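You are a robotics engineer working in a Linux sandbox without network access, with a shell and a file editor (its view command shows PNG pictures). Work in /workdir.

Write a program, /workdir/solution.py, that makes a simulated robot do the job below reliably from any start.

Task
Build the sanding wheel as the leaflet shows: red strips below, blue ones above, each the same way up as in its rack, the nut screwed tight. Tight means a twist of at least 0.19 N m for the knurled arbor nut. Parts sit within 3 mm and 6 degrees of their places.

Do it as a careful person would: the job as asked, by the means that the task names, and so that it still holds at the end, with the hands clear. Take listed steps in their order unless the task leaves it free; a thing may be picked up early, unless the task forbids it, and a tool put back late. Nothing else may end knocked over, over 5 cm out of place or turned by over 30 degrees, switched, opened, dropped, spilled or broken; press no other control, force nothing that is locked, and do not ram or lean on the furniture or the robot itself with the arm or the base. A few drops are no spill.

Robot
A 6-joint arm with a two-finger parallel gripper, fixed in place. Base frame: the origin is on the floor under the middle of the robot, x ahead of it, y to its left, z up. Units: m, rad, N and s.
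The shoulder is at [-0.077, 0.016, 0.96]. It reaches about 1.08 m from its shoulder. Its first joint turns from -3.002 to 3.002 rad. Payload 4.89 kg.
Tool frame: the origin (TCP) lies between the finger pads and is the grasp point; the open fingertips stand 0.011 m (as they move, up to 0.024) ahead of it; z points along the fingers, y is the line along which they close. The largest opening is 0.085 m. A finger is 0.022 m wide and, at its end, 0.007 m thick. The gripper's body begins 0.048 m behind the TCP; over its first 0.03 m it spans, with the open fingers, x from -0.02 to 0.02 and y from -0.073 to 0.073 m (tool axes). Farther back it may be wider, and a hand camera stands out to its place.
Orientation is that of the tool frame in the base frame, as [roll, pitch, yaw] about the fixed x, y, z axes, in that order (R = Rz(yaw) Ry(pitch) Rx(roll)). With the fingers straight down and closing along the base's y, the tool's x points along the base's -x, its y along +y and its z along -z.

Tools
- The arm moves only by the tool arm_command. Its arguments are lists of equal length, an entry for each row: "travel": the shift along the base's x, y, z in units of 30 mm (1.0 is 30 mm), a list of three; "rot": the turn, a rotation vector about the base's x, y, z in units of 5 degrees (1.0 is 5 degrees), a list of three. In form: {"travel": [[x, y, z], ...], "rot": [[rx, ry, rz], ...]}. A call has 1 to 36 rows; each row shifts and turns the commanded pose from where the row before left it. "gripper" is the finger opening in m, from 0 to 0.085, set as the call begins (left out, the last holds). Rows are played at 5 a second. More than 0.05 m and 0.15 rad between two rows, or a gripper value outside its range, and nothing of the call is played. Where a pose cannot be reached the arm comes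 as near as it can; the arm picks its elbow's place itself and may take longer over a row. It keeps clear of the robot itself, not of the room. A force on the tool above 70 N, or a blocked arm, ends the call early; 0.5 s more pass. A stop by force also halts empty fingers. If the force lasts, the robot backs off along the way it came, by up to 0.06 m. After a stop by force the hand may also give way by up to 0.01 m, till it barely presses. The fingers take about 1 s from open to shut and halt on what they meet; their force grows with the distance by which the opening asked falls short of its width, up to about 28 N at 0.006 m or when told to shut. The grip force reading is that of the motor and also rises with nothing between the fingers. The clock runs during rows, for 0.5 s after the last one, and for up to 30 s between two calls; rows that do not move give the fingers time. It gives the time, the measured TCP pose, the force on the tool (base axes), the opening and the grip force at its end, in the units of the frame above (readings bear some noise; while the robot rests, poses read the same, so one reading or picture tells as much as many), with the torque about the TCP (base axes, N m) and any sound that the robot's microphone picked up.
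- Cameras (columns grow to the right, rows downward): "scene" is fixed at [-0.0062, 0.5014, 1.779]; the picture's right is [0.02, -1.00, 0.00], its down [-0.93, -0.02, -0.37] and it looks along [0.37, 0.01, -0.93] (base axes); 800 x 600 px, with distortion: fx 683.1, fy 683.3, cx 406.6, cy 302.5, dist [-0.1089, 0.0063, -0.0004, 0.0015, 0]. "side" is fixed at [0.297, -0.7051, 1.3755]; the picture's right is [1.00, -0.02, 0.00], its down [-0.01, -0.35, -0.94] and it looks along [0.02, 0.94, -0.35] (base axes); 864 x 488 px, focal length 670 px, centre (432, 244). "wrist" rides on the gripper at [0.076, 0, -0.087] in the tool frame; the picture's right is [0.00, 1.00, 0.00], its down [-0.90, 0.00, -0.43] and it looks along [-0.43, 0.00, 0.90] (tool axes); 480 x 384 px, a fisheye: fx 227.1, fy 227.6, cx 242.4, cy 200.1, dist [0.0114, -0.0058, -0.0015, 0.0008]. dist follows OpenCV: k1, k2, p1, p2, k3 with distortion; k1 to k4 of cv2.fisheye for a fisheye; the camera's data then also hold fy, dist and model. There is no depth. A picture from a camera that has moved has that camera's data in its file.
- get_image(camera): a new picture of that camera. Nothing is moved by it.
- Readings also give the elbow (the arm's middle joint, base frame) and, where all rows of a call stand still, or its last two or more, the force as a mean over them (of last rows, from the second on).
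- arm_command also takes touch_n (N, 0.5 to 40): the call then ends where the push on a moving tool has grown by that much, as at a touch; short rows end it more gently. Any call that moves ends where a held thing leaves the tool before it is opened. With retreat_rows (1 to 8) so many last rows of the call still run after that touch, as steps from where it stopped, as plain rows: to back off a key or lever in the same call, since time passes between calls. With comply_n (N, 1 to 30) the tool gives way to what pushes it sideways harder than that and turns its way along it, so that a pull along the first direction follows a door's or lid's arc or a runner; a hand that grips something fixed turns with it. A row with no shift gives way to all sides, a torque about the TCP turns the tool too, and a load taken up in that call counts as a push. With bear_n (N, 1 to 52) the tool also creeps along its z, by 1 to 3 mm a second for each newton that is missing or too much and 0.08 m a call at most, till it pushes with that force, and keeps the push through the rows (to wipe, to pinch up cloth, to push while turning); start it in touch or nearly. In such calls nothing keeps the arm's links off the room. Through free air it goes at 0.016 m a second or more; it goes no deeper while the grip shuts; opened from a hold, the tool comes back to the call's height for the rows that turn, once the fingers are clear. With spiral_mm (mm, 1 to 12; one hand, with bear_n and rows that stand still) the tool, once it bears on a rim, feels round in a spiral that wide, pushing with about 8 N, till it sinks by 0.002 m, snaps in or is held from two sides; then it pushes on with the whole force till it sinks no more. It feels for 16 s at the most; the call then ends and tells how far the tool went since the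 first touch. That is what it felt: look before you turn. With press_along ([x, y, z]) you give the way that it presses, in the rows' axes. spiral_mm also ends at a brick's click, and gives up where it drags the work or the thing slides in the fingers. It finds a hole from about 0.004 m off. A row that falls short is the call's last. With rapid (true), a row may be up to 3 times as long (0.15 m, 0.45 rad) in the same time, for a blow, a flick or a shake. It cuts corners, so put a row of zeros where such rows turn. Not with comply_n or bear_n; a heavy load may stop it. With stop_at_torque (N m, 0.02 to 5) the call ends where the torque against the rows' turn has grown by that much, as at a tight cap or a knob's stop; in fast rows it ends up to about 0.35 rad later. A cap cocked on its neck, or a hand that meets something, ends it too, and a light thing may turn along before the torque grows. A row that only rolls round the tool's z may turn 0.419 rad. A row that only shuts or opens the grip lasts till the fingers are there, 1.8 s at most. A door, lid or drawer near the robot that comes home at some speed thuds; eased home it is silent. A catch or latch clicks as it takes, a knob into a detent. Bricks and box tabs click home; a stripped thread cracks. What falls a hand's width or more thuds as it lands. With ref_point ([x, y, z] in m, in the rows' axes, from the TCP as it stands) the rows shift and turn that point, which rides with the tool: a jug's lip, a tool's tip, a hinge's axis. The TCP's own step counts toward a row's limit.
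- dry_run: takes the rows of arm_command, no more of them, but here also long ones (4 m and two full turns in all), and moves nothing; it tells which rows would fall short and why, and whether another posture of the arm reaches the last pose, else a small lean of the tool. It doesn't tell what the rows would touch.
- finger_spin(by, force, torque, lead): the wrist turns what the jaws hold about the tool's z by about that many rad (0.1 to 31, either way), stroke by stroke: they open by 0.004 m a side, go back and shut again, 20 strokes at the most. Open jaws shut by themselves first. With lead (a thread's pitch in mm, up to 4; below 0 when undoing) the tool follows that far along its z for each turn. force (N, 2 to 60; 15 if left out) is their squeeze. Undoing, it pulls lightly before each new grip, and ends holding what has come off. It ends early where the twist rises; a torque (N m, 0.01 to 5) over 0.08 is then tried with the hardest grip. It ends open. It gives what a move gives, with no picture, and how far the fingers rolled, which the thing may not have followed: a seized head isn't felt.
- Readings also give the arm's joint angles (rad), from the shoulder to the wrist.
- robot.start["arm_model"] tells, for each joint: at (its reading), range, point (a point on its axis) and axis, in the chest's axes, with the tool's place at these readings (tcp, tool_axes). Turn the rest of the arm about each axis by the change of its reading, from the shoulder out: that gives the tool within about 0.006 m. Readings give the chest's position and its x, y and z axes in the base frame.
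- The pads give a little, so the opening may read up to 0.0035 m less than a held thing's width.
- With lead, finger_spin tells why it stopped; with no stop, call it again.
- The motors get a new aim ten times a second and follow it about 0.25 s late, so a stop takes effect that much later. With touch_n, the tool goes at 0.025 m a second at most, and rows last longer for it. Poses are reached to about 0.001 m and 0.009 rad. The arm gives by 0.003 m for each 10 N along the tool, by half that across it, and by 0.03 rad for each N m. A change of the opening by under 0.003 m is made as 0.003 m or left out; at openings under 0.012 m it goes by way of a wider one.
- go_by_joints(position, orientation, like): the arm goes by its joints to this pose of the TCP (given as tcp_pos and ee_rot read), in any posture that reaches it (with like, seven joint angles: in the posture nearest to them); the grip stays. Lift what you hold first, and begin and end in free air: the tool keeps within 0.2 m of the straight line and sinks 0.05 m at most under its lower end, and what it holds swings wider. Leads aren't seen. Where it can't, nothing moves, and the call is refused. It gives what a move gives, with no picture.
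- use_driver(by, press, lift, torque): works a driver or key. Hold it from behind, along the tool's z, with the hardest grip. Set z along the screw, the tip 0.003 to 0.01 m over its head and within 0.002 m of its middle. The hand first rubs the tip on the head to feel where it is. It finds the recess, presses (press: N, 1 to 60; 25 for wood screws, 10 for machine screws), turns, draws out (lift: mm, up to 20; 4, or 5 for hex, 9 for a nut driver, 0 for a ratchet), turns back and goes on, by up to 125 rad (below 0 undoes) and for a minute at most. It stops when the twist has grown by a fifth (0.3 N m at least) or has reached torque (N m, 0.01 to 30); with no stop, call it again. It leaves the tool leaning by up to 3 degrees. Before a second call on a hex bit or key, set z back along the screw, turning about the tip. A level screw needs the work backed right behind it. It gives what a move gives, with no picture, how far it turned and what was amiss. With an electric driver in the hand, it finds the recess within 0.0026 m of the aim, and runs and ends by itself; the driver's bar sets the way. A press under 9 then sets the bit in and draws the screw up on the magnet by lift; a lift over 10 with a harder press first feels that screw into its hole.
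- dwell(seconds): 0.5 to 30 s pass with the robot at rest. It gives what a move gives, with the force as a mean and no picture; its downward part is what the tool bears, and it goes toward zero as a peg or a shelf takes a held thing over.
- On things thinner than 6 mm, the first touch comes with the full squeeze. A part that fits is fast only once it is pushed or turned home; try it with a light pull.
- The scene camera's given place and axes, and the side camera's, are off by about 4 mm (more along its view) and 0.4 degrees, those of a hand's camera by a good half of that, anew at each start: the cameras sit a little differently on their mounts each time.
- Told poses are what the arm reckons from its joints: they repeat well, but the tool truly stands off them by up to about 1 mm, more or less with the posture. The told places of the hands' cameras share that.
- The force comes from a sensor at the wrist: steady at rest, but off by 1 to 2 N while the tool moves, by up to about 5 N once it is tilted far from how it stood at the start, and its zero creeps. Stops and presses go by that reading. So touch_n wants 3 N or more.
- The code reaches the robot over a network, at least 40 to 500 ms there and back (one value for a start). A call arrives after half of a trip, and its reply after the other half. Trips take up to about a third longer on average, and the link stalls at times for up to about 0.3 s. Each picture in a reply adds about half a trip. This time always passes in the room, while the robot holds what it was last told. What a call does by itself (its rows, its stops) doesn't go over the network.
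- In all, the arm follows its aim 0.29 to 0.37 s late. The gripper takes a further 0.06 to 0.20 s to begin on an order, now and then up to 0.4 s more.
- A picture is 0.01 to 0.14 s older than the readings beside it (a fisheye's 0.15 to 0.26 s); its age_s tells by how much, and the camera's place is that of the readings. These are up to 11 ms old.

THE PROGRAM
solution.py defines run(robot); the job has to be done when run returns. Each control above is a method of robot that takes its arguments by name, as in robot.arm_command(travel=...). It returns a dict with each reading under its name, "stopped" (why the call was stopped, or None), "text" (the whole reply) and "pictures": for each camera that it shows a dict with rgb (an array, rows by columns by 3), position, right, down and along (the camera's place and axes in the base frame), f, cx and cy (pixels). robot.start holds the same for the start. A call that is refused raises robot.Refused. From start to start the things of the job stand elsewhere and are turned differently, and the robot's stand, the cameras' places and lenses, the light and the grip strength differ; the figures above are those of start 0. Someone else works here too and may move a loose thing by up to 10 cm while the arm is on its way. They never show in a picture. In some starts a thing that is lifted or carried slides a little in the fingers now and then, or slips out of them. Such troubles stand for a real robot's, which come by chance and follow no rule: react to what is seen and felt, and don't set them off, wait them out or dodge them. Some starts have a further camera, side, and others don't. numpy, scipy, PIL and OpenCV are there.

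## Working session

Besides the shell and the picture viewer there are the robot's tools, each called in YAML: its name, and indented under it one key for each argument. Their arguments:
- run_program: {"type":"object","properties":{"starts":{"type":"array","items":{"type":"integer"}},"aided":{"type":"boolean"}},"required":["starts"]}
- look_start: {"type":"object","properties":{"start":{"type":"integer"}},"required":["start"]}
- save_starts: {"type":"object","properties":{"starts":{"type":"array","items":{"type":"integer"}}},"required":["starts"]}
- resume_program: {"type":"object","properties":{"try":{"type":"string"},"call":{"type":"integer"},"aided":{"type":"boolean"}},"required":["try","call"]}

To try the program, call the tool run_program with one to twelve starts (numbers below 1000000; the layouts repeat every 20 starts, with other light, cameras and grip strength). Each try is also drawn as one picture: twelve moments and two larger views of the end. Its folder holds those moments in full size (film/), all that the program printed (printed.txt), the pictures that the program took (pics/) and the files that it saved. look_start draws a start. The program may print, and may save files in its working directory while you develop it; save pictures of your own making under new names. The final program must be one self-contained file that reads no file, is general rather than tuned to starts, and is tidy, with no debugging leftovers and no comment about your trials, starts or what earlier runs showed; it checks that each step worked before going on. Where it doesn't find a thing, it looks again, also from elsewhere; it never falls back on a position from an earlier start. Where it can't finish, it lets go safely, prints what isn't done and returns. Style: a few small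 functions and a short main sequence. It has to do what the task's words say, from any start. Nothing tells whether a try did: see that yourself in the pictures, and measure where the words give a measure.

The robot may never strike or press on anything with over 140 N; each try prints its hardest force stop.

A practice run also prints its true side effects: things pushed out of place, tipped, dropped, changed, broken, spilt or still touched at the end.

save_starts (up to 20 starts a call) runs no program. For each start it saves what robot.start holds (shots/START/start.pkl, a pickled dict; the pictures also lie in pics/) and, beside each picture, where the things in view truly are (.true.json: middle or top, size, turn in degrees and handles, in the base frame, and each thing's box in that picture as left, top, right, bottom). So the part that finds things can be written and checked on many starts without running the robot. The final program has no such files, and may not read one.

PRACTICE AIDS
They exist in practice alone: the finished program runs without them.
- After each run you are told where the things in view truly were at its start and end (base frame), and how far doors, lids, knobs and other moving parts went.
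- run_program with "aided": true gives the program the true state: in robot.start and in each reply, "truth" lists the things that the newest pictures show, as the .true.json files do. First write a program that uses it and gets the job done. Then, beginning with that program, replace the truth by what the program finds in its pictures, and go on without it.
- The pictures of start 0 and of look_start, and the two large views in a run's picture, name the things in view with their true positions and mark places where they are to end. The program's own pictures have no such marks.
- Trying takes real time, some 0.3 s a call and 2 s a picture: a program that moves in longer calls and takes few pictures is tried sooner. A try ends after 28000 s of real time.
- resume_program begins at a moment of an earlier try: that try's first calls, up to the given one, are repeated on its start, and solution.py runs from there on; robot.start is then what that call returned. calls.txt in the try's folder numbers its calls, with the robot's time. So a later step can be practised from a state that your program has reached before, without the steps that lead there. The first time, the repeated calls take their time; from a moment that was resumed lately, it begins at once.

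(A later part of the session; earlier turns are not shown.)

run_program:
  starts: [108,103,112,113,115,116,117,119,100,104]
  aided: true

```text
start 108: the program ran to its end; ended at 1019 s after 670 calls; force stops 0; side effects: none; picture: runs/034_start108/film.png
truly, at the start (base frame, m): flange disc middle [0.314, 0.719, 0.744], turned 145.0 degrees; flange disc middle [0.493, 0.429, 0.744], turned 119.0 degrees; flange disc middle [0.601, 0.293, 0.744], turned 3.0 degrees; slotted hub middle [0.263, 0.636, 0.758], turned -96.0 degrees; long sanding strip middle [0.341, 0.811, 0.763], turned 46.0 degrees; long sanding strip middle [0.368, 0.784, 0.763], turned 46.0 degrees; long sanding strip middle [0.395, 0.758, 0.763], turned 46.0 degrees; long sanding strip middle [0.423, 0.731, 0.763], turned 46.0 degrees; long sanding strip middle [0.45, 0.705, 0.763], turned 46.0 degrees; long sanding strip middle [0.477, 0.679, 0.763], turned 46.0 degrees; slotted hub middle [0.39, 0.531, 0.758], turned 3.0 degrees; short sanding strip middle [0.569, 0.497, 0.763], turned 47.0 degrees; short sanding strip middle [0.596, 0.471, 0.763], turned 47.0 degrees; short sanding strip middle [0.624, 0.445, 0.763], turned 47.0 degrees; short sanding strip middle [0.652, 0.418, 0.763], turned 47.0 degrees; short sanding strip middle [0.679, 0.392, 0.763], turned 47.0 degrees
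truly, at the end (base frame, m): flange disc middle [0.516, 0.573, 0.902], turned 120.0 degrees; flange disc middle [0.516, 0.573, 0.814], turned 103.0 degrees; flange disc middle [0.516, 0.573, 0.858], turned 3.0 degrees; slotted hub middle [0.516, 0.572, 0.88], turned -166.0 degrees; long sanding strip middle [0.527, 0.615, 0.835], turned 75.0 degrees; long sanding strip middle [0.558, 0.584, 0.835], turned 15.0 degrees; long sanding strip middle [0.486, 0.604, 0.835], turned 135.0 degrees; long sanding strip middle [0.475, 0.562, 0.835], turned -165.0 degrees; long sanding strip middle [0.505, 0.531, 0.835], turned -105.0 degrees; long sanding strip middle [0.547, 0.543, 0.835], turned -45.0 degrees; slotted hub middle [0.516, 0.573, 0.836], turned -45.0 degrees; short sanding strip middle [0.491, 0.598, 0.879], turned 135.0 degrees; short sanding strip middle [0.481, 0.563, 0.879], turned -166.0 degrees; short sanding strip middle [0.507, 0.538, 0.879], turned -106.0 degrees; short sanding strip middle [0.541, 0.547, 0.879], turned -46.0 degrees; short sanding strip middle [0.526, 0.607, 0.879], turned 74.0 degrees
 1010 p110 SAY The wheel is built and the nut is tight.

start 103: the program ran to its end; ended at 969 s after 485 calls; force stops 0; side effects: none; picture: runs/034_start103/film.png
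truly, at the start (base frame, m): flange disc middle [0.279, 0.443, 0.744], turned 18.0 degrees; flange disc middle [0.187, 0.63, 0.744], turned 1.0 degrees; flange disc middle [0.525, 0.246, 0.744], turned 128.0 degrees; slotted hub middle [0.446, 0.371, 0.758], turned -14.0 degrees; long sanding strip middle [0.316, 0.697, 0.763], turned 45.0 degrees; long sanding strip middle [0.343, 0.671, 0.763], turned 45.0 degrees; long sanding strip middle [0.37, 0.644, 0.763], turned 45.0 degrees; long sanding strip middle [0.397, 0.617, 0.763], turned 45.0 degrees; long sanding strip middle [0.424, 0.59, 0.763], turned 45.0 degrees; long sanding strip middle [0.451, 0.564, 0.763], turned 45.0 degrees; slotted hub middle [0.38, 0.499, 0.758], turned 99.0 degrees; short sanding strip middle [0.564, 0.426, 0.763], turned 52.0 degrees; short sanding strip middle [0.594, 0.403, 0.763], turned 52.0 degrees; short sanding strip middle [0.624, 0.38, 0.763], turned 52.0 degrees; short sanding strip middle [0.654, 0.356, 0.763], turned 52.0 degrees; short sanding strip middle [0.684, 0.333, 0.763], turned 52.0 degrees
truly, at the end (base frame, m): flange disc middle [0.481, 0.467, 0.814], turned 2.0 degrees; flange disc middle [0.481, 0.467, 0.902], turned 72.0 degrees; flange disc middle [0.481, 0.466, 0.858], turned 141.0 degrees; slotted hub middle [0.481, 0.467, 0.836], turned 77.0 degrees; long sanding strip middle [0.49, 0.509, 0.835], turned 77.0 degrees; long sanding strip middle [0.522, 0.479, 0.835], turned 17.0 degrees; long sanding strip middle [0.449, 0.496, 0.835], turned 137.0 degrees; long sanding strip middle [0.44, 0.455, 0.835], turned -163.0 degrees; long sanding strip middle [0.47, 0.425, 0.835], turned -103.0 degrees; long sanding strip middle [0.512, 0.437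, 0.835], turned -43.0 degrees; slotted hub middle [0.481, 0.467, 0.88], turned 16.0 degrees; short sanding strip middle [0.49, 0.502, 0.879], turned 76.0 degrees; short sanding strip middle [0.455, 0.492, 0.879], turned 136.0 degrees; short sanding strip middle [0.446, 0.457, 0.879], turned -164.0 degrees; short sanding strip middle [0.472, 0.432, 0.879], turned -104.0 degrees; short sanding strip middle [0.506, 0.442, 0.879], turned -44.0 degrees
  960 p109 SAY The wheel is built and the nut is tight.

start 112: the program ran to its end; ended at 952 s after 482 calls; force stops 0; side effects: none; picture: runs/034_start112/film.png
truly, at the start (base frame, m): flange disc middle [0.115, 0.63, 0.744], turned 108.0 degrees; flange disc middle [0.294, 0.426, 0.744], turned -167.0 degrees; flange disc middle [0.473, 0.232, 0.744], turned -109.0 degrees; slotted hub middle [0.204, 0.498, 0.758], turned 77.0 degrees; long sanding strip middle [0.227, 0.721, 0.763], turned 34.0 degrees; long sanding strip middle [0.249, 0.69, 0.763], turned 34.0 degrees; long sanding strip middle [0.27, 0.658, 0.763], turned 34.0 degrees; long sanding strip middle [0.291, 0.626, 0.763], turned 34.0 degrees; long sanding strip middle [0.312, 0.595, 0.763], turned 34.0 degrees; long sanding strip middle [0.333, 0.563, 0.763], turned 34.0 degrees; slotted hub middle [0.351, 0.342, 0.758], turned 111.0 degrees; short sanding strip middle [0.478, 0.459, 0.763], turned 45.0 degrees; short sanding strip middle [0.505, 0.433, 0.763], turned 45.0 degrees; short sanding strip middle [0.532, 0.406, 0.763], turned 45.0 degrees; short sanding strip middle [0.559, 0.379, 0.763], turned 45.0 degrees; short sanding strip middle [0.586, 0.352, 0.763], turned 45.0 degrees
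truly, at the end (base frame, m): flange disc middle [0.375, 0.503, 0.902], turned 48.0 degrees; flange disc middle [0.375, 0.502, 0.814], turned 77.0 degrees; flange disc middle [0.375, 0.502, 0.858], turned -109.0 degrees; slotted hub middle [0.375, 0.502, 0.88], turned 76.0 degrees; long sanding strip middle [0.387, 0.543, 0.835], turned 73.0 degrees; long sanding strip middle [0.345, 0.533, 0.835], turned 133.0 degrees; long sanding strip middle [0.333, 0.492, 0.835], turned -167.0 degrees; long sanding strip middle [0.362, 0.461, 0.835], turned -107.0 degrees; long sanding strip middle [0.404, 0.471, 0.835], turned -47.0 degrees; long sanding strip middle [0.417, 0.512, 0.835], turned 13.0 degrees; slotted hub middle [0.375, 0.502, 0.836], turned 133.0 degrees; short sanding strip middle [0.349, 0.527, 0.879], turned 136.0 degrees; short sanding strip middle [0.34, 0.493, 0.879], turned -164.0 degrees; short sanding strip middle [0.366, 0.467, 0.879], turned -104.0 degrees; short sanding strip middle [0.401, 0.477, 0.879], turned -44.0 degrees; short sanding strip middle [0.383, 0.537, 0.879], turned 76.0 degrees
  943 p111 SAY The wheel is built and the nut is tight.

start 113: the program ran to its end; ended at 1038 s after 470 calls; force stops 0; side effects: none; picture: runs/034_start113/film.png
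truly, at the start (base frame, m): flange disc middle [0.18, 0.611, 0.744], turned 115.0 degrees; flange disc middle [0.112, 0.682, 0.744], turned 49.0 degrees; flange disc middle [0.459, 0.281, 0.744], turned -28.0 degrees; slotted hub middle [0.245, 0.535, 0.758], turned -127.0 degrees; long sanding strip middle [0.205, 0.728, 0.763], turned 45.0 degrees; long sanding strip middle [0.232, 0.702, 0.763], turned 45.0 degrees; long sanding strip middle [0.259, 0.675, 0.763], turned 45.0 degrees; long sanding strip middle [0.286, 0.648, 0.763], turned 45.0 degrees; long sanding strip middle [0.313, 0.621, 0.763], turned 45.0 degrees; long sanding strip middle [0.34, 0.594, 0.763], turned 45.0 degrees; slotted hub middle [0.363, 0.37, 0.758], turned -133.0 degrees; short sanding strip middle [0.467, 0.467, 0.763], turned 45.0 degrees; short sanding strip middle [0.494, 0.44, 0.763], turned 45.0 degrees; short sanding strip middle [0.521, 0.413, 0.763], turned 45.0 degrees; short sanding strip middle [0.547, 0.386, 0.763], turned 45.0 degrees; short sanding strip middle [0.574, 0.359, 0.763], turned 45.0 degrees
truly, at the end (base frame, m): flange disc middle [0.375, 0.502, 0.814], turned 95.0 degrees; flange disc middle [0.374, 0.503, 0.902], turned -159.0 degrees; flange disc middle [0.375, 0.502, 0.858], turned 34.0 degrees; slotted hub middle [0.375, 0.502, 0.88], turned -164.0 degrees; long sanding strip middle [0.386, 0.544, 0.835], turned 75.0 degrees; long sanding strip middle [0.416, 0.514, 0.835], turned 15.0 degrees; long sanding strip middle [0.345, 0.533, 0.835], turned 135.0 degrees; long sanding strip middle [0.333, 0.491, 0.835], turned -165.0 degrees; long sanding strip middle [0.364, 0.461, 0.835], turned -105.0 degrees; long sanding strip middle [0.405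, 0.472, 0.835], turned -45.0 degrees; slotted hub middle [0.375, 0.502, 0.836], turned -105.0 degrees; short sanding strip middle [0.34, 0.493, 0.879], turned -164.0 degrees; short sanding strip middle [0.349, 0.528, 0.879], turned 136.0 degrees; short sanding strip middle [0.365, 0.467, 0.879], turned -104.0 degrees; short sanding strip middle [0.4, 0.477, 0.879], turned -45.0 degrees; short sanding strip middle [0.384, 0.537, 0.879], turned 76.0 degrees
 1027 p106 SAY The wheel is built and the nut is tight.

start 115: the program ran to its end; ended at 541 s after 497 calls; force stops 0; side effects: none; picture: runs/034_start115/film.png
truly, at the start (base frame, m): flange disc middle [0.263, 0.552, 0.744], turned -72.0 degrees; flange disc middle [0.291, 0.655, 0.744], turned -53.0 degrees; flange disc middle [0.516, 0.316, 0.744], turned 118.0 degrees; slotted hub middle [0.138, 0.717, 0.758], turned 84.0 degrees; long sanding strip middle [0.263, 0.801, 0.763], turned 46.0 degrees; long sanding strip middle [0.29, 0.774, 0.763], turned 46.0 degrees; long sanding strip middle [0.318, 0.748, 0.763], turned 46.0 degrees; long sanding strip middle [0.345, 0.721, 0.763], turned 46.0 degrees; long sanding strip middle [0.372, 0.695, 0.763], turned 46.0 degrees; long sanding strip middle [0.399, 0.668, 0.763], turned 46.0 degrees; slotted hub middle [0.473, 0.484, 0.758], turned -140.0 degrees; short sanding strip middle [0.538, 0.538, 0.763], turned 45.0 degrees; short sanding strip middle [0.564, 0.511, 0.763], turned 45.0 degrees; short sanding strip middle [0.591, 0.484, 0.763], turned 45.0 degrees; short sanding strip middle [0.618, 0.457, 0.763], turned 45.0 degrees; short sanding strip middle [0.645, 0.43, 0.763], turned 45.0 degrees
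truly, at the end (base frame, m): flange disc middle [0.263, 0.552, 0.744], turned -72.0 degrees; flange disc middle [0.446, 0.573, 0.814], turned 156.0 degrees; flange disc middle [0.516, 0.316, 0.744], turned 118.0 degrees; slotted hub middle [0.138, 0.717, 0.758], turned 84.0 degrees; long sanding strip middle [0.263, 0.801, 0.763], turned 46.0 degrees; long sanding strip middle [0.29, 0.774, 0.763], turned 46.0 degrees; long sanding strip middle [0.318, 0.748, 0.763], turned 46.0 degrees; long sanding strip middle [0.345, 0.721, 0.763], turned 46.0 degrees; long sanding strip middle [0.372, 0.695, 0.763], turned 46.0 degrees; long sanding strip middle [0.399, 0.668, 0.763], turned 46.0 degrees; slotted hub middle [0.433, 0.448, 0.767], turned 61.0 degrees; short sanding strip middle [0.538, 0.538, 0.763], turned 45.0 degrees; short sanding strip middle [0.564, 0.511, 0.763], turned 45.0 degrees; short sanding strip middle [0.591, 0.484, 0.763], turned 45.0 degrees; short sanding strip middle [0.618, 0.457, 0.763], turned 45.0 degrees; short sanding strip middle [0.645, 0.43, 0.763], turned 45.0 degrees
  534 p98 SAY The wheel is not finished, because the hub part is not where it was. Parts not yet put on:

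start 116: the program ran to its end; ended at 1050 s after 514 calls; force stops 0; side effects: none; picture: runs/034_start116/film.png
truly, at the start (base frame, m): flange disc middle [0.232, 0.803, 0.744], turned 159.0 degrees; flange disc middle [0.287, 0.632, 0.744], turned -135.0 degrees; flange disc middle [0.487, 0.496, 0.744], turned -105.0 degrees; slotted hub middle [0.345, 0.588, 0.758], turned -136.0 degrees; long sanding strip middle [0.334, 0.825, 0.763], turned 48.0 degrees; long sanding strip middle [0.362, 0.8, 0.763], turned 48.0 degrees; long sanding strip middle [0.39, 0.774, 0.763], turned 48.0 degrees; long sanding strip middle [0.418, 0.749, 0.763], turned 48.0 degrees; long sanding strip middle [0.447, 0.724, 0.763], turned 48.0 degrees; long sanding strip middle [0.475, 0.698, 0.763], turned 48.0 degrees; slotted hub middle [0.57, 0.44, 0.758], turned 63.0 degrees; short sanding strip middle [0.572, 0.591, 0.763], turned 42.0 degrees; short sanding strip middle [0.598, 0.563, 0.763], turned 42.0 degrees; short sanding strip middle [0.623, 0.535, 0.763], turned 42.0 degrees; short sanding strip middle [0.649, 0.507, 0.763], turned 42.0 degrees; short sanding strip middle [0.674, 0.478, 0.763], turned 42.0 degrees
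truly, at the end (base frame, m): flange disc middle [0.48, 0.608, 0.902], turned -125.0 degrees; flange disc middle [0.481, 0.608, 0.858], turned -180.0 degrees; flange disc middle [0.481, 0.608, 0.814], turned -59.0 degrees; slotted hub middle [0.481, 0.608, 0.836], turned -165.0 degrees; long sanding strip middle [0.492, 0.65, 0.835], turned 75.0 degrees; long sanding strip middle [0.523, 0.62, 0.835], turned 15.0 degrees; long sanding strip middle [0.451, 0.639, 0.835], turned 135.0 degrees; long sanding strip middle [0.44, 0.597, 0.835], turned -165.0 degrees; long sanding strip middle [0.47, 0.567, 0.835], turned -105.0 degrees; long sanding strip middle [0.511, 0.578, 0.835], turned -45.0 degrees; slotted hub middle [0.481, 0.608, 0.88], turned 134.0 degrees; short sanding strip middle [0.471, 0.573, 0.879], turned -106.0 degrees; short sanding strip middle [0.455, 0.634, 0.879], turned 134.0 degrees; short sanding strip middle [0.446, 0.599, 0.879], turned -166.0 degrees; short sanding strip middle [0.506, 0.583, 0.879], turned -43.0 degrees; short sanding strip middle [0.49, 0.643, 0.879], turned 75.0 degrees
 1040 p111 SAY The wheel is built and the nut is tight.

start 117: the program ran to its end; ended at 938 s after 485 calls; force stops 0; side effects: none; picture: runs/034_start117/film.png
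truly, at the start (base frame, m): flange disc middle [0.234, 0.612, 0.744], turned -63.0 degrees; flange disc middle [0.271, 0.489, 0.744], turned 119.0 degrees; flange disc middle [0.536, 0.228, 0.744], turned 58.0 degrees; slotted hub middle [0.43, 0.777, 0.758], turned -74.0 degrees; long sanding strip middle [0.243, 0.724, 0.763], turned 51.0 degrees; long sanding strip middle [0.272, 0.7, 0.763], turned 51.0 degrees; long sanding strip middle [0.302, 0.676, 0.763], turned 51.0 degrees; long sanding strip middle [0.331, 0.652, 0.763], turned 51.0 degrees; long sanding strip middle [0.361, 0.628, 0.763], turned 51.0 degrees; long sanding strip middle [0.39, 0.604, 0.763], turned 51.0 degrees; slotted hub middle [0.464, 0.283, 0.758], turned -151.0 degrees; short sanding strip middle [0.548, 0.465, 0.763], turned 41.0 degrees; short sanding strip middle [0.573, 0.436, 0.763], turned 41.0 degrees; short sanding strip middle [0.597, 0.408, 0.763], turned 41.0 degrees; short sanding strip middle [0.622, 0.379, 0.763], turned 41.0 degrees; short sanding strip middle [0.647, 0.35, 0.763], turned 41.0 degrees
truly, at the end (base frame, m): flange disc middle [0.445, 0.502, 0.858], turned -109.0 degrees; flange disc middle [0.445, 0.502, 0.814], turned 105.0 degrees; flange disc middle [0.446, 0.502, 0.902], turned 58.0 degrees; slotted hub middle [0.446, 0.502, 0.88], turned -163.0 degrees; long sanding strip middle [0.456, 0.544, 0.835], turned 75.0 degrees; long sanding strip middle [0.487, 0.514, 0.835], turned 15.0 degrees; long sanding strip middle [0.415, 0.532, 0.835], turned 135.0 degrees; long sanding strip middle [0.404, 0.49, 0.835], turned -165.0 degrees; long sanding strip middle [0.435, 0.46, 0.835], turned -105.0 degrees; long sanding strip middle [0.476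, 0.472, 0.835], turned -45.0 degrees; slotted hub middle [0.446, 0.502, 0.836], turned -165.0 degrees; short sanding strip middle [0.411, 0.491, 0.879], turned -161.0 degrees; short sanding strip middle [0.419, 0.526, 0.879], turned 138.0 degrees; short sanding strip middle [0.438, 0.467, 0.879], turned -102.0 degrees; short sanding strip middle [0.472, 0.478, 0.879], turned -43.0 degrees; short sanding strip middle [0.454, 0.537, 0.879], turned 77.0 degrees
  930 p109 SAY The wheel is built and the nut is tight.

start 119: the program ran to its end; ended at 935 s after 473 calls; force stops 0; side effects: none; picture: runs/034_start119/film.png
truly, at the start (base frame, m): flange disc middle [0.122, 0.645, 0.744], turned 22.0 degrees; flange disc middle [0.32, 0.522, 0.744], turned 136.0 degrees; flange disc middle [0.491, 0.302, 0.744], turned 33.0 degrees; slotted hub middle [0.175, 0.553, 0.758], turned 48.0 degrees; long sanding strip middle [0.231, 0.746, 0.763], turned 40.0 degrees; long sanding strip middle [0.255, 0.717, 0.763], turned 40.0 degrees; long sanding strip middle [0.28, 0.688, 0.763], turned 40.0 degrees; long sanding strip middle [0.305, 0.659, 0.763], turned 40.0 degrees; long sanding strip middle [0.329, 0.63, 0.763], turned 40.0 degrees; long sanding strip middle [0.354, 0.601, 0.763], turned 40.0 degrees; slotted hub middle [0.447, 0.369, 0.758], turned 139.0 degrees; short sanding strip middle [0.515, 0.459, 0.763], turned 51.0 degrees; short sanding strip middle [0.545, 0.435, 0.763], turned 51.0 degrees; short sanding strip middle [0.574, 0.411, 0.763], turned 51.0 degrees; short sanding strip middle [0.603, 0.387, 0.763], turned 51.0 degrees; short sanding strip middle [0.633, 0.363, 0.763], turned 51.0 degrees
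truly, at the end (base frame, m): flange disc middle [0.446, 0.503, 0.902], turned 4.0 degrees; flange disc middle [0.446, 0.503, 0.814], turned 106.0 degrees; flange disc middle [0.446, 0.502, 0.858], turned 73.0 degrees; slotted hub middle [0.445, 0.502, 0.88], turned 15.0 degrees; long sanding strip middle [0.457, 0.544, 0.835], turned 75.0 degrees; long sanding strip middle [0.487, 0.514, 0.835], turned 15.0 degrees; long sanding strip middle [0.415, 0.533, 0.835], turned 135.0 degrees; long sanding strip middle [0.404, 0.491, 0.835], turned -165.0 degrees; long sanding strip middle [0.434, 0.461, 0.835], turned -105.0 degrees; long sanding strip middle [0.476, 0.472, 0.835], turned -45.0 degrees; slotted hub middle [0.445, 0.502, 0.836], turned 135.0 degrees; short sanding strip middle [0.437, 0.467, 0.879], turned -104.0 degrees; short sanding strip middle [0.419, 0.527, 0.879], turned 135.0 degrees; short sanding strip middle [0.41, 0.492, 0.879], turned -165.0 degrees; short sanding strip middle [0.471, 0.477, 0.879], turned -43.0 degrees; short sanding strip middle [0.453, 0.537, 0.879], turned 77.0 degrees
  926 p114 SAY The wheel is built and the nut is tight.

start 100: the program ran to its end; ended at 1191 s after 571 calls; force stops 0; side effects: none; picture: runs/034_start100/film.png
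truly, at the start (base frame, m): flange disc middle [0.249, 0.616, 0.744], turned 27.0 degrees; flange disc middle [0.318, 0.532, 0.744], turned 100.0 degrees; flange disc middle [0.37, 0.449, 0.744], turned -15.0 degrees; slotted hub middle [0.112, 0.631, 0.758], turned -23.0 degrees; long sanding strip middle [0.276, 0.728, 0.763], turned 45.0 degrees; long sanding strip middle [0.303, 0.702, 0.763], turned 45.0 degrees; long sanding strip middle [0.33, 0.675, 0.763], turned 45.0 degrees; long sanding strip middle [0.356, 0.648, 0.763], turned 45.0 degrees; long sanding strip middle [0.383, 0.621, 0.763], turned 45.0 degrees; long sanding strip middle [0.41, 0.594, 0.763], turned 45.0 degrees; slotted hub middle [0.462, 0.24, 0.758], turned -13.0 degrees; short sanding strip middle [0.521, 0.459, 0.763], turned 43.0 degrees; short sanding strip middle [0.547, 0.431, 0.763], turned 43.0 degrees; short sanding strip middle [0.573, 0.404, 0.763], turned 43.0 degrees; short sanding strip middle [0.599, 0.376, 0.763], turned 43.0 degrees; short sanding strip middle [0.625, 0.349, 0.763], turned 43.0 degrees
truly, at the end (base frame, m): flange disc middle [0.446, 0.502, 0.902], turned -18.0 degrees; flange disc middle [0.445, 0.503, 0.814], turned 83.0 degrees; flange disc middle [0.446, 0.502, 0.858], turned -31.0 degrees; slotted hub middle [0.445, 0.502, 0.88], turned -44.0 degrees; long sanding strip middle [0.456, 0.544, 0.835], turned 75.0 degrees; long sanding strip middle [0.487, 0.514, 0.835], turned 15.0 degrees; long sanding strip middle [0.415, 0.532, 0.835], turned 135.0 degrees; long sanding strip middle [0.404, 0.491, 0.835], turned -165.0 degrees; long sanding strip middle [0.434, 0.46, 0.835], turned -105.0 degrees; long sanding strip middle [0.476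, 0.472, 0.835], turned -45.0 degrees; slotted hub middle [0.445, 0.502, 0.836], turned 15.0 degrees; short sanding strip middle [0.436, 0.467, 0.879], turned -104.0 degrees; short sanding strip middle [0.419, 0.527, 0.879], turned 136.0 degrees; short sanding strip middle [0.41, 0.492, 0.879], turned -164.0 degrees; short sanding strip middle [0.471, 0.477, 0.879], turned -44.0 degrees; short sanding strip middle [0.454, 0.537, 0.879], turned 76.0 degrees
 1181 p128 SAY The wheel is built and the nut is tight.

start 104: the program ran to its end; ended at 1042 s after 461 calls; force stops 0; side effects: none; picture: runs/034_start104/film.png
truly, at the start (base frame, m): flange disc middle [0.188, 0.578, 0.744], turned 87.0 degrees; flange disc middle [0.321, 0.434, 0.744], turned 123.0 degrees; flange disc middle [0.613, 0.207, 0.744], turned 116.0 degrees; slotted hub middle [0.529, 0.137, 0.758], turned 45.0 degrees; long sanding strip middle [0.236, 0.679, 0.763], turned 48.0 degrees; long sanding strip middle [0.264, 0.654, 0.763], turned 48.0 degrees; long sanding strip middle [0.293, 0.628, 0.763], turned 48.0 degrees; long sanding strip middle [0.321, 0.603, 0.763], turned 48.0 degrees; long sanding strip middle [0.349, 0.577, 0.763], turned 48.0 degrees; long sanding strip middle [0.377, 0.552, 0.763], turned 48.0 degrees; slotted hub middle [0.444, 0.314, 0.758], turned 168.0 degrees; short sanding strip middle [0.538, 0.396, 0.763], turned 45.0 degrees; short sanding strip middle [0.564, 0.369, 0.763], turned 45.0 degrees; short sanding strip middle [0.591, 0.342, 0.763], turned 45.0 degrees; short sanding strip middle [0.618, 0.316, 0.763], turned 45.0 degrees; short sanding strip middle [0.645, 0.289, 0.763], turned 45.0 degrees
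truly, at the end (base frame, m): flange disc middle [0.446, 0.432, 0.902], turned 73.0 degrees; flange disc middle [0.446, 0.431, 0.814], turned 64.0 degrees; flange disc middle [0.446, 0.431, 0.858], turned 147.0 degrees; slotted hub middle [0.446, 0.432, 0.88], turned 75.0 degrees; long sanding strip middle [0.457, 0.473, 0.835], turned 74.0 degrees; long sanding strip middle [0.487, 0.441, 0.835], turned 14.0 degrees; long sanding strip middle [0.416, 0.462, 0.835], turned 134.0 degrees; long sanding strip middle [0.403, 0.421, 0.835], turned -166.0 degrees; long sanding strip middle [0.433, 0.39, 0.835], turned -106.0 degrees; long sanding strip middle [0.475, 0.4, 0.835], turned -46.0 degrees; slotted hub middle [0.445, 0.431, 0.836], turned -166.0 degrees; short sanding strip middle [0.411, 0.422, 0.879], turned -165.0 degrees; short sanding strip middle [0.42, 0.457, 0.879], turned 135.0 degrees; short sanding strip middle [0.437, 0.397, 0.879], turned -105.0 degrees; short sanding strip middle [0.471, 0.406, 0.879], turned -45.0 degrees; short sanding strip middle [0.455, 0.466, 0.879], turned 75.0 degrees
 1031 p108 SAY The wheel is built and the nut is tight.
```

```bash
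cd /workdir; for r in runs/034_*; do echo $r; grep " say " $r/notes.txt; done; cut -c1-220 runs/034_start115/notes.txt | head -120
```

```text
runs/034_start100
   62 p11 say  the disc part is not where it was.
  451 p56 say  the disc part is not in the fingers.
  685 p84 say  the blue part is not in the fingers.
runs/034_start103
   53 p11 say  the nut part is not where it was.
runs/034_start104
runs/034_start108
  393 p52 say  there is no way to the disc part's place.
runs/034_start112
  395 p54 say  the disc part is not where it was.
runs/034_start113
runs/034_start115
   98 p16 say  the hub part is not in the fingers.
  146 p26 say  the hub part is not where it was.
  251 p44 say  the fingers did not shut on the hub part.
  273 p48 say  the hub part is not where it was.
  376 p66 say  the fingers did not shut on the hub part.
  398 p70 say  the hub part is not where it was.
  466 p84 say  the hub part is not where it was.
  534 p98 say  the hub part is not where it was.
runs/034_start116
runs/034_start117
   50 p11 say  the disc part is not where it was.
runs/034_start119
   25 p7 arbor 0.898 [446.6 572.2 740.0 | 0.0 0.0 -44.9] [0.9 0.6 1.1 | -0.2 -0.1 -0.1]
   41 p10 ring disc 1.957 [-167.9 -50.9 8.0 | 0.0 0.0 0.0]
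   41 p10 ring disc 1.893 [231.0 -132.6 8.0 | 0.0 0.0 0.0]
   41 p10 ring disc 1.876 [-115.4 -144.3 8.0 | 0.0 0.0 0.0]
   41 p10 ring hub 1.719 [81.8 -42.9 36.0 | 0.0 0.0 0.0]
   41 p10 ring nut 1.700 [57.4 -139.1 18.5 | 0.0 0.0 0.0]
   41 p10 ring hub 1.625 [-320.4 -115.4 36.0 | 0.0 0.0 0.0]
   41 p10 STEP 0 disc
   53 p10 take disc [-167.9 -50.9 8.0 | 0.0 0.0 0.0] [-170.3 -55.2 23.6 | 180.0 -35.0 60.9] 0.009
   53 p11 refit disc 1.000 [0.3 -0.2 0.0 | 0.0 0.0 0.0]
   60 p12 held disc 0.722 [-0.7 0.3 -0.9 | -0.0 0.0 -0.0]
   61 p12 rooms [3, 3, 3, 3, 3, 3, 3, 3, 3, 3, 3, 3, 3, 3, 3, 2, 2, 2, 2, 2, 2, 2, 2, -1000]
   69 p13 held disc 0.911 [0.0 -0.0 -1.2 | -0.0 0.0 -0.0]
   76 p13   reply stopped in row 27: the force on the tool changed by as much as was asked; the commanded po [] F [0.3, -0.5, -1.1] w 0.055
   76 p13 lower disc [-0.4 0.2 -1.3 | 0.1 0.2 0.2]
   80 p14 on arbor disc 0.909 0.820 [0.3 -0.4 -0.3 | 0.0 0.0 0.0]
   80 p14 STEP 1 hub
   88 p14 take hub [81.8 -42.9 36.0 | 0.0 0.0 0.0] [85.7 -46.0 42.4 | 180.0 -35.0 140.9] 0.010
   88 p15 refit hub 0.799 [0.2 -0.4 0.0 | 0.0 0.0 25.7]
   94 p16 held hub 0.843 [-0.9 0.3 -0.0 | 0.0 0.0 -0.4]
   96 p16 rooms [4, 4, 3, 3, 3, 3]
   98 p16   reply stopped in row 5: the held thing left the tool; the commanded pose is now the measured one ['heard:thud'] F [-1.4, -1.3, -0.8] w 0.039
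   98 p16 say  the hub part is not in the fingers.
  114 p19 ring disc 1.826 [230.8 -132.5 8.0 | 0.0 0.0 0.0]
  114 p19 ring disc 1.812 [-115.6 -144.3 8.0 | 0.0 0.0 0.0]
  114 p19 ring hub 1.634 [-320.2 -115.4 36.0 | 0.0 0.0 0.0]
  121 p21 no way [-100.0 140.0 360.0 | 180.0 0.0 -90.0]
  126 p22 no way [-300.0 120.0 360.0 | 180.0 0.0 -90.0]
  126 p22 no way [-300.0 80.0 360.0 | 180.0 0.0 -90.0]
  140 p25 ring disc 1.904 [231.9 -132.2 8.0 | 0.0 0.0 0.0]
  140 p25 ring disc 1.823 [-113.4 -143.5 8.0 | 0.0 0.0 0.0]
  140 p25 ring hub 1.699 [-319.8 -115.3 36.0 | 0.0 0.0 0.0]
  140 p25 ring hub 1.368 [97.9 -137.2 36.0 | 0.0 0.0 0.0]
  140 p25 ring nut 1.276 [57.1 -140.5 18.5 | 0.0 0.0 0.0]
  140 p25 STEP 1 hub
  146 p25 take hub [97.9 -137.2 36.0 | 0.0 0.0 0.0] [101.8 -134.2 42.4 | 180.0 -35.0 -143.1] 0.011
  146 p26 refit hub 0.309 [1.8 -0.2 0.0 | 0.0 0.0 43.4]
  146 p26 say  the hub part is not where it was.
  163 p29 ring disc 1.848 [-115.2 -144.4 8.0 | 0.0 0.0 0.0]
  163 p29 ring disc 1.763 [230.8 -132.4 8.0 | 0.0 0.0 0.0]
  163 p29 ring hub 1.644 [-320.4 -115.2 36.0 | 0.0 0.0 0.0]
  163 p29 ring nut 1.153 [57.9 -141.5 18.5 | 0.0 0.0 0.0]
  170 p31 no way [-100.0 140.0 360.0 | 180.0 0.0 -90.0]
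  174 p32 no way [-300.0 120.0 360.0 | 180.0 0.0 -90.0]
  174 p32 no way [-300.0 80.0 360.0 | 180.0 0.0 -90.0]
  188 p35 ring disc 1.893 [231.7 -132.4 8.0 | 0.0 0.0 0.0]
  188 p35 ring disc 1.860 [-113.7 -143.6 8.0 | 0.0 0.0 0.0]
  188 p35 ring hub 1.690 [-319.9 -115.4 36.0 | 0.0 0.0 0.0]
  188 p35 clue hub 0.828 [88.0, -140.0, 15.0]
  188 p35 clue hub 0.381 [46.0, -122.0, 25.0]
  188 p35 clue hub 0.372 [130.0, -158.0, 5.0]
  188 p35 clue hub 0.231 [124.0, -110.0, 5.0]
  205 p39 fits [416.4 427.2 768.0 | 90.0 0.0 177.7] [335, 332, 335, 334, 328, 333, 339, 324, 331, 339, 324, 326]
  205 p39 hub upright 0.203 [416.1 411.4 783.7 | 0.0 0.0 2.1]
  205 p39 lies hub 0.969 [416.4 427.2 768.0 | 90.0 0.0 177.7]
  205 p39 clue nut 0.543 [52.0, -134.0, 5.0]
  205 p39 clue nut 0.420 [70.0, -122.0, 45.0]
  205 p39 clue nut 0.351 [112.0, -158.0, 25.0]
  205 p39 clue nut 0.300 [322.0, 238.0, 25.0]
  226 p43 fits [386.6 433.1 758.5 | 0.0 0.0 -178.5] [46, 43, 41, 37, 32, 41, 37, 34, 40, 44, 43, 40]
  226 p43 necks [(41, 0.2), (40, 0.0)]
  226 p43 lies nut 0.821 [386.7 433.1 758.5 | 0.0 0.0 -178.6]
  226 p43 STEP 1 hub
  240 p43 take hub [81.0 -124.0 28.0 | 90.0 0.0 -137.4] [100.1 -144.9 35.8 | 180.0 45.0 -47.4] 0.003
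  240 p44 refit hub 0.880 [1.0 0.0 -10.7 | 0.0 3.0 0.0]
  251 p44 say  the fingers did not shut on the hub part.
  267 p47 ring disc 1.867 [-115.1 -144.0 8.0 | 0.0 0.0 0.0]
  267 p47 ring disc 1.851 [230.7 -132.5 8.0 | 0.0 0.0 0.0]
  267 p47 ring hub 1.664 [-320.1 -115.3 36.0 | 0.0 0.0 0.0]
  267 p47 ring nut 1.297 [54.2 -140.1 18.5 | 0.0 0.0 0.0]
  267 p47 ring hub 1.087 [93.8 -134.9 36.0 | 0.0 0.0 0.0]
  267 p47 STEP 1 hub
  273 p47 take hub [93.8 -134.9 36.0 | 0.0 0.0 0.0] [97.8 -131.9 42.4 | 180.0 -35.0 -143.1] 0.011
  273 p48 refit hub 0.328 [3.4 2.1 0.0 | 0.0 0.0 38.1]
  273 p48 say  the hub part is not where it was.
  289 p51 ring disc 1.848 [-115.0 -143.9 8.0 | 0.0 0.0 0.0]
  289 p51 ring disc 1.762 [231.4 -133.4 8.0 | 0.0 0.0 0.0]
  289 p51 ring hub 1.593 [-320.4 -115.4 36.0 | 0.0 0.0 0.0]
  296 p53 no way [-100.0 140.0 360.0 | 180.0 0.0 -90.0]
  301 p54 no way [-300.0 120.0 360.0 | 180.0 0.0 -90.0]
  301 p54 no way [-300.0 80.0 360.0 | 180.0 0.0 -90.0]
  315 p57 ring disc 1.887 [231.4 -132.3 8.0 | 0.0 0.0 0.0]
  315 p57 ring disc 1.848 [-115.0 -143.9 8.0 | 0.0 0.0 0.0]
  315 p57 ring hub 1.740 [-319.8 -115.4 36.0 | 0.0 0.0 0.0]
  315 p57 clue hub 0.836 [88.0, -134.0, 5.0]
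  315 p57 clue hub 0.539 [46.0, -134.0, 25.0]
  315 p57 clue hub 0.354 [130.0, -152.0, 5.0]
  315 p57 clue hub 0.242 [118.0, -104.0, 25.0]
  332 p61 fits [416.6 428.4 768.0 | 90.0 0.0 -179.6] [377, 373, 375, 374, 373, 371, 382, 361, 361, 381, 363, 373]
  332 p61 hub upright 0.208 [418.5 412.6 784.1 | 0.0 0.0 47.2]
  332 p61 lies hub 0.966 [416.6 428.4 768.0 | 90.0 0.0 -179.6]
  332 p61 clue nut 0.624 [52.0, -134.0, 5.0]
  332 p61 clue nut 0.464 [70.0, -122.0, 45.0]
  332 p61 clue nut 0.336 [322.0, 208.0, 25.0]
  332 p61 clue nut 0.298 [4.0, -8.0, 145.0]
  352 p65 fits [385.4 436.2 758.5 | 0.0 0.0 179.1] [54, 51, 48, 42, 39, 47, 41, 39, 49, 52, 51, 47]
  352 p65 necks [(48, 0.2), (45, 0.0)]
  352 p65 lies nut 0.866 [385.4 436.1 758.5 | 0.0 0.0 178.5]
  352 p65 STEP 1 hub
  367 p65 take hub [80.3 -123.0 28.0 | 90.0 -0.0 -134.7] [100.4 -142.9 31.3 | 180.0 45.0 -44.7] 0.005
  367 p66 refit hub 0.892 [-0.8 0.0 -10.4 | 0.0 -3.4 -0.0]
  373 p66   reply stopped in row 1: the held thing left the tool; the commanded pose is now the measured one [] F [-0.9, -1.5, 0.2] w 0.019
  376 p66 say  the fingers did not shut on the hub part.
  392 p69 ring disc 1.916 [230.9 -132.7 8.0 | 0.0 0.0 0.0]
  392 p69 ring disc 1.768 [-115.2 -144.4 8.0 | 0.0 0.0 0.0]
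  392 p69 ring nut 1.735 [49.0 -137.4 18.5 | 0.0 0.0 0.0]
  392 p69 ring hub 1.593 [-320.3 -115.3 36.0 | 0.0 0.0 0.0]
  392 p69 ring hub 1.191 [78.4 -95.6 36.0 | 0.0 0.0 0.0]
  392 p69 STEP 1 hub
  398 p69 take hub [78.4 -95.6 36.0 | 0.0 0.0 0.0] [81.6 -91.9 42.4 | -180.0 -35.0 -131.1] 0.012
  398 p70 refit hub 0.363 [3.3 2.0 0.0 | 0.0 0.0 46.7]
  398 p70 say  the hub part is not where it was.
  414 p73 ring disc 1.872 [230.7 -132.4 8.0 | 0.0 0.0 0.0]
  414 p73 ring disc 1.856 [-115.3 -144.2 8.0 | 0.0 0.0 0.0]
  414 p73 ring nut 1.751 [48.8 -137.0 18.5 | 0.0 0.0 0.0]
  414 p73 ring hub 1.632 [-320.3 -115.3 36.0 | 0.0 0.0 0.0]
  422 p75 no way [-100.0 140.0 360.0 | 180.0 0.0 -90.0]
  426 p76 no way [-300.0 120.0 360.0 | 180.0 0.0 -90.0]
  426 p76 no way [-300.0 80.0 360.0 | 180.0 0.0 -90.0]
  440 p79 ring disc 1.906 [231.4 -132.0 8.0 | 0.0 0.0 0.0]
```

View /workdir/runs/034_start115/film.png

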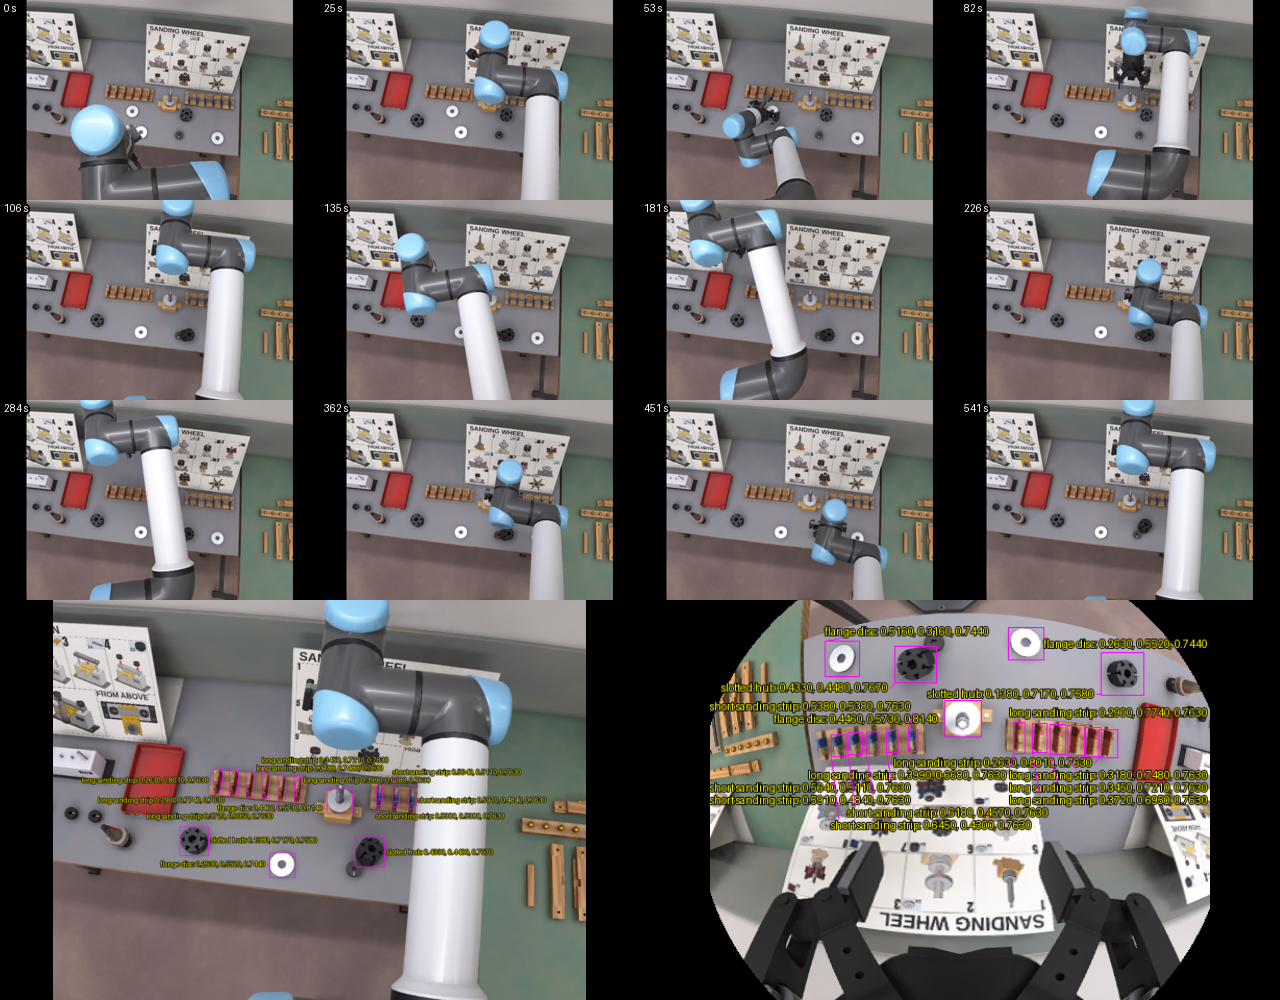

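```bash
cd /workdir && cat lib.py vw.py; cut -c1-220 runs/034_start115/notes.txt | sed -n 120,160p; cat runs/034_start115/calls.txt | sed -n 1,5p
```

```text
import glob,pickle,warnings; warnings.simplefilter("ignore")
exec(''.join(open(f).read() for f in sorted(glob.glob('/workdir/src/[a-z]_*.py'))))
def _fmt(v):
    if isinstance(v,np.ndarray) and v.shape==(4,4):
        return '[%.1f %.1f %.1f | %.1f %.1f %.1f]'%(*(v[:3,3]/MM),*Rotation.from_matrix(v[:3,:3]).as_euler('xyz',degrees=True))
    if isinstance(v,np.ndarray): return str(np.round(v,2).tolist())
    if isinstance(v,(float,np.floating)): return '%.3f'%v
    return str(v)
def note(*a): print(*map(_fmt,a))
def load(run):
    f=open(f'/workdir/runs/{run}/log.pkl','rb'); out={}
    while True:
        try: n,d,png,cam,tool,held,tr,*more=pickle.load(f)
        except EOFError: return out
        d['rgb']=cv2.imdecode(png,1); p=Picture(d); p.camera=cam; p.tool=tool; p.held=held; p.truth=tr; p.opening,p.state=more or (0.085,None); out[n]=p
import time
def arbor_of(run):
    l=[l for l in open(f'/workdir/runs/{run}/notes.txt') if l.split()[2]=='arbor'][0].replace('[',' ').replace(']',' ').replace('|',' ').split()
    return flat(float(l[4])*MM,float(l[5])*MM,TABLE,float(l[9])*DEG)
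def bench_of(run,L):
    b=Bench(arbor_of(run)); b.pictures=[L[8],L[9],L[10]]; b.read_layout(); return b

def set_state(b,p):
    b.built=p.state[0]; b.loose=[Thing(*t) for t in p.state[1]]; return b
# usage: vw.py run n[:x0,y0,size] ...
import sys
exec(open('/workdir/lib.py').read())
L=load(sys.argv[1]); ims=[]
for a in sys.argv[2:]:
    n,*box=a.split(':'); p=L[int(n)]; im=p.data['rgb']
    x,y,s=map(int,box[0].split(',')) if box else (0,0,im.shape[1])
    k=600/s; im=cv2.resize(im[y:y+int(s*.8),x:x+s],None,fx=k,fy=k,interpolation=cv2.INTER_CUBIC); o=np.zeros((480,600,3),np.uint8); im=im[:480,:600]; o[:im.shape[0],:im.shape[1]]=im
    if p.held and box and p.data.get('model')=='fisheye':
        T=p.tool@p.held[1]
        for _,e in OUTLINE[p.held[0]](apply(inv(T),p.camera[:3,3])):
            for u in p.project(apply(T,e[:,:3])): cv2.circle(o,tuple(np.int32((u+.5-(x,y))*k)),1,(0,255,0),-1)
    cv2.putText(o,n,(5,20),0,.7,(0,255,0),2); ims.append(o)
c=3 if len(ims)>4 else 2
while len(ims)%c: ims.append(0*ims[0])
cv2.imwrite('/workdir/v/a.png',np.vstack([np.hstack(ims[i:i+c]) for i in range(0,len(ims),c)])[...,::-1])
  440 p79 ring disc 1.906 [231.4 -132.0 8.0 | 0.0 0.0 0.0]
  440 p79 ring disc 1.856 [-115.3 -144.2 8.0 | 0.0 0.0 0.0]
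  440 p79 ring nut 1.751 [48.8 -137.0 18.5 | 0.0 0.0 0.0]
  440 p79 ring hub 1.725 [-319.9 -115.5 36.0 | 0.0 0.0 0.0]
  440 p79 clue hub 0.817 [82.0, -98.0, 15.0]
  440 p79 clue hub 0.453 [46.0, -92.0, 45.0]
  440 p79 clue hub 0.249 [-8.0, -2.0, 155.0]
  440 p79 clue hub 0.232 [124.0, -116.0, 5.0]
  458 p83 fits [435.4 448.8 776.0 | 0.0 0.0 -118.8] [264, 255, 254, 262, 254, 256, 262, 247, 247, 260, 245, 248]
  458 p83 hub upright 0.381 [438.3 448.3 778.3 | 0.0 0.0 -0.6]
  458 p83 lies hub 1 [438.3 448.3 778.3 | 0.0 0.0 -0.6]
  458 p83 STEP 1 hub
  466 p83 take hub [81.5 -93.6 38.3 | 0.0 0.0 44.3] [84.5 -89.6 44.6 | -180.0 -35.0 -127.1] 0.012
  466 p84 refit hub 0.402 [0.3 -0.1 0.0 | 0.0 0.0 -1.4]
  466 p84 say  the hub part is not where it was.
  482 p87 ring nut 1.724 [49.0 -137.0 18.5 | 0.0 0.0 0.0]
  482 p87 ring disc 1.704 [-115.9 -144.5 8.0 | 0.0 0.0 0.0]
  482 p87 ring disc 1.699 [231.1 -133.4 8.0 | 0.0 0.0 0.0]
  482 p87 ring hub 1.591 [-320.0 -115.3 36.0 | 0.0 0.0 0.0]
  489 p89 no way [-100.0 140.0 360.0 | 180.0 0.0 -90.0]
  494 p90 no way [-300.0 120.0 360.0 | 180.0 0.0 -90.0]
  494 p90 no way [-300.0 80.0 360.0 | 180.0 0.0 -90.0]
  508 p93 ring disc 1.868 [231.4 -132.3 8.0 | 0.0 0.0 0.0]
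  508 p93 ring disc 1.852 [-113.3 -143.5 8.0 | 0.0 0.0 0.0]
  508 p93 ring nut 1.724 [49.0 -137.0 18.5 | 0.0 0.0 0.0]
  508 p93 ring hub 1.682 [-319.6 -115.8 36.0 | 0.0 0.0 0.0]
  508 p93 clue hub 0.821 [82.0, -98.0, 15.0]
  508 p93 clue hub 0.471 [46.0, -98.0, 45.0]
  508 p93 clue hub 0.232 [124.0, -116.0, 5.0]
  508 p93 clue hub 0.226 [-2.0, -8.0, 145.0]
  526 p97 fits [435.7 449.2 776.0 | 0.0 0.0 -110.6] [261, 254, 253, 260, 253, 253, 260, 247, 241, 258, 243, 246]
  526 p97 hub upright 0.391 [438.0 448.4 778.9 | 0.0 0.0 -1.3]
  526 p97 lies hub 1 [438.0 448.4 778.9 | 0.0 0.0 -1.3]
  526 p97 STEP 1 hub
  534 p97 take hub [81.3 -93.7 38.9 | 0.0 0.0 43.6] [84.3 -89.7 45.3 | -180.0 -35.0 -127.1] 0.012
  534 p98 refit hub 0.392 [-0.0 0.3 0.0 | 0.0 0.0 -0.8]
  534 p98 say  the hub part is not where it was.
  534 p98 SAY The wheel is not finished, because the hub part is not where it was. Parts not yet put on:
1 3.6 s arm_command
2 3.7 s get_image
3 6.0 s arm_command
4 6.1 s get_image
5 10.7 s arm_command
```

```bash
cd /workdir && python3 vw.py 034_start115 36 37 38 39 44 66
```

```text
(no output)
```

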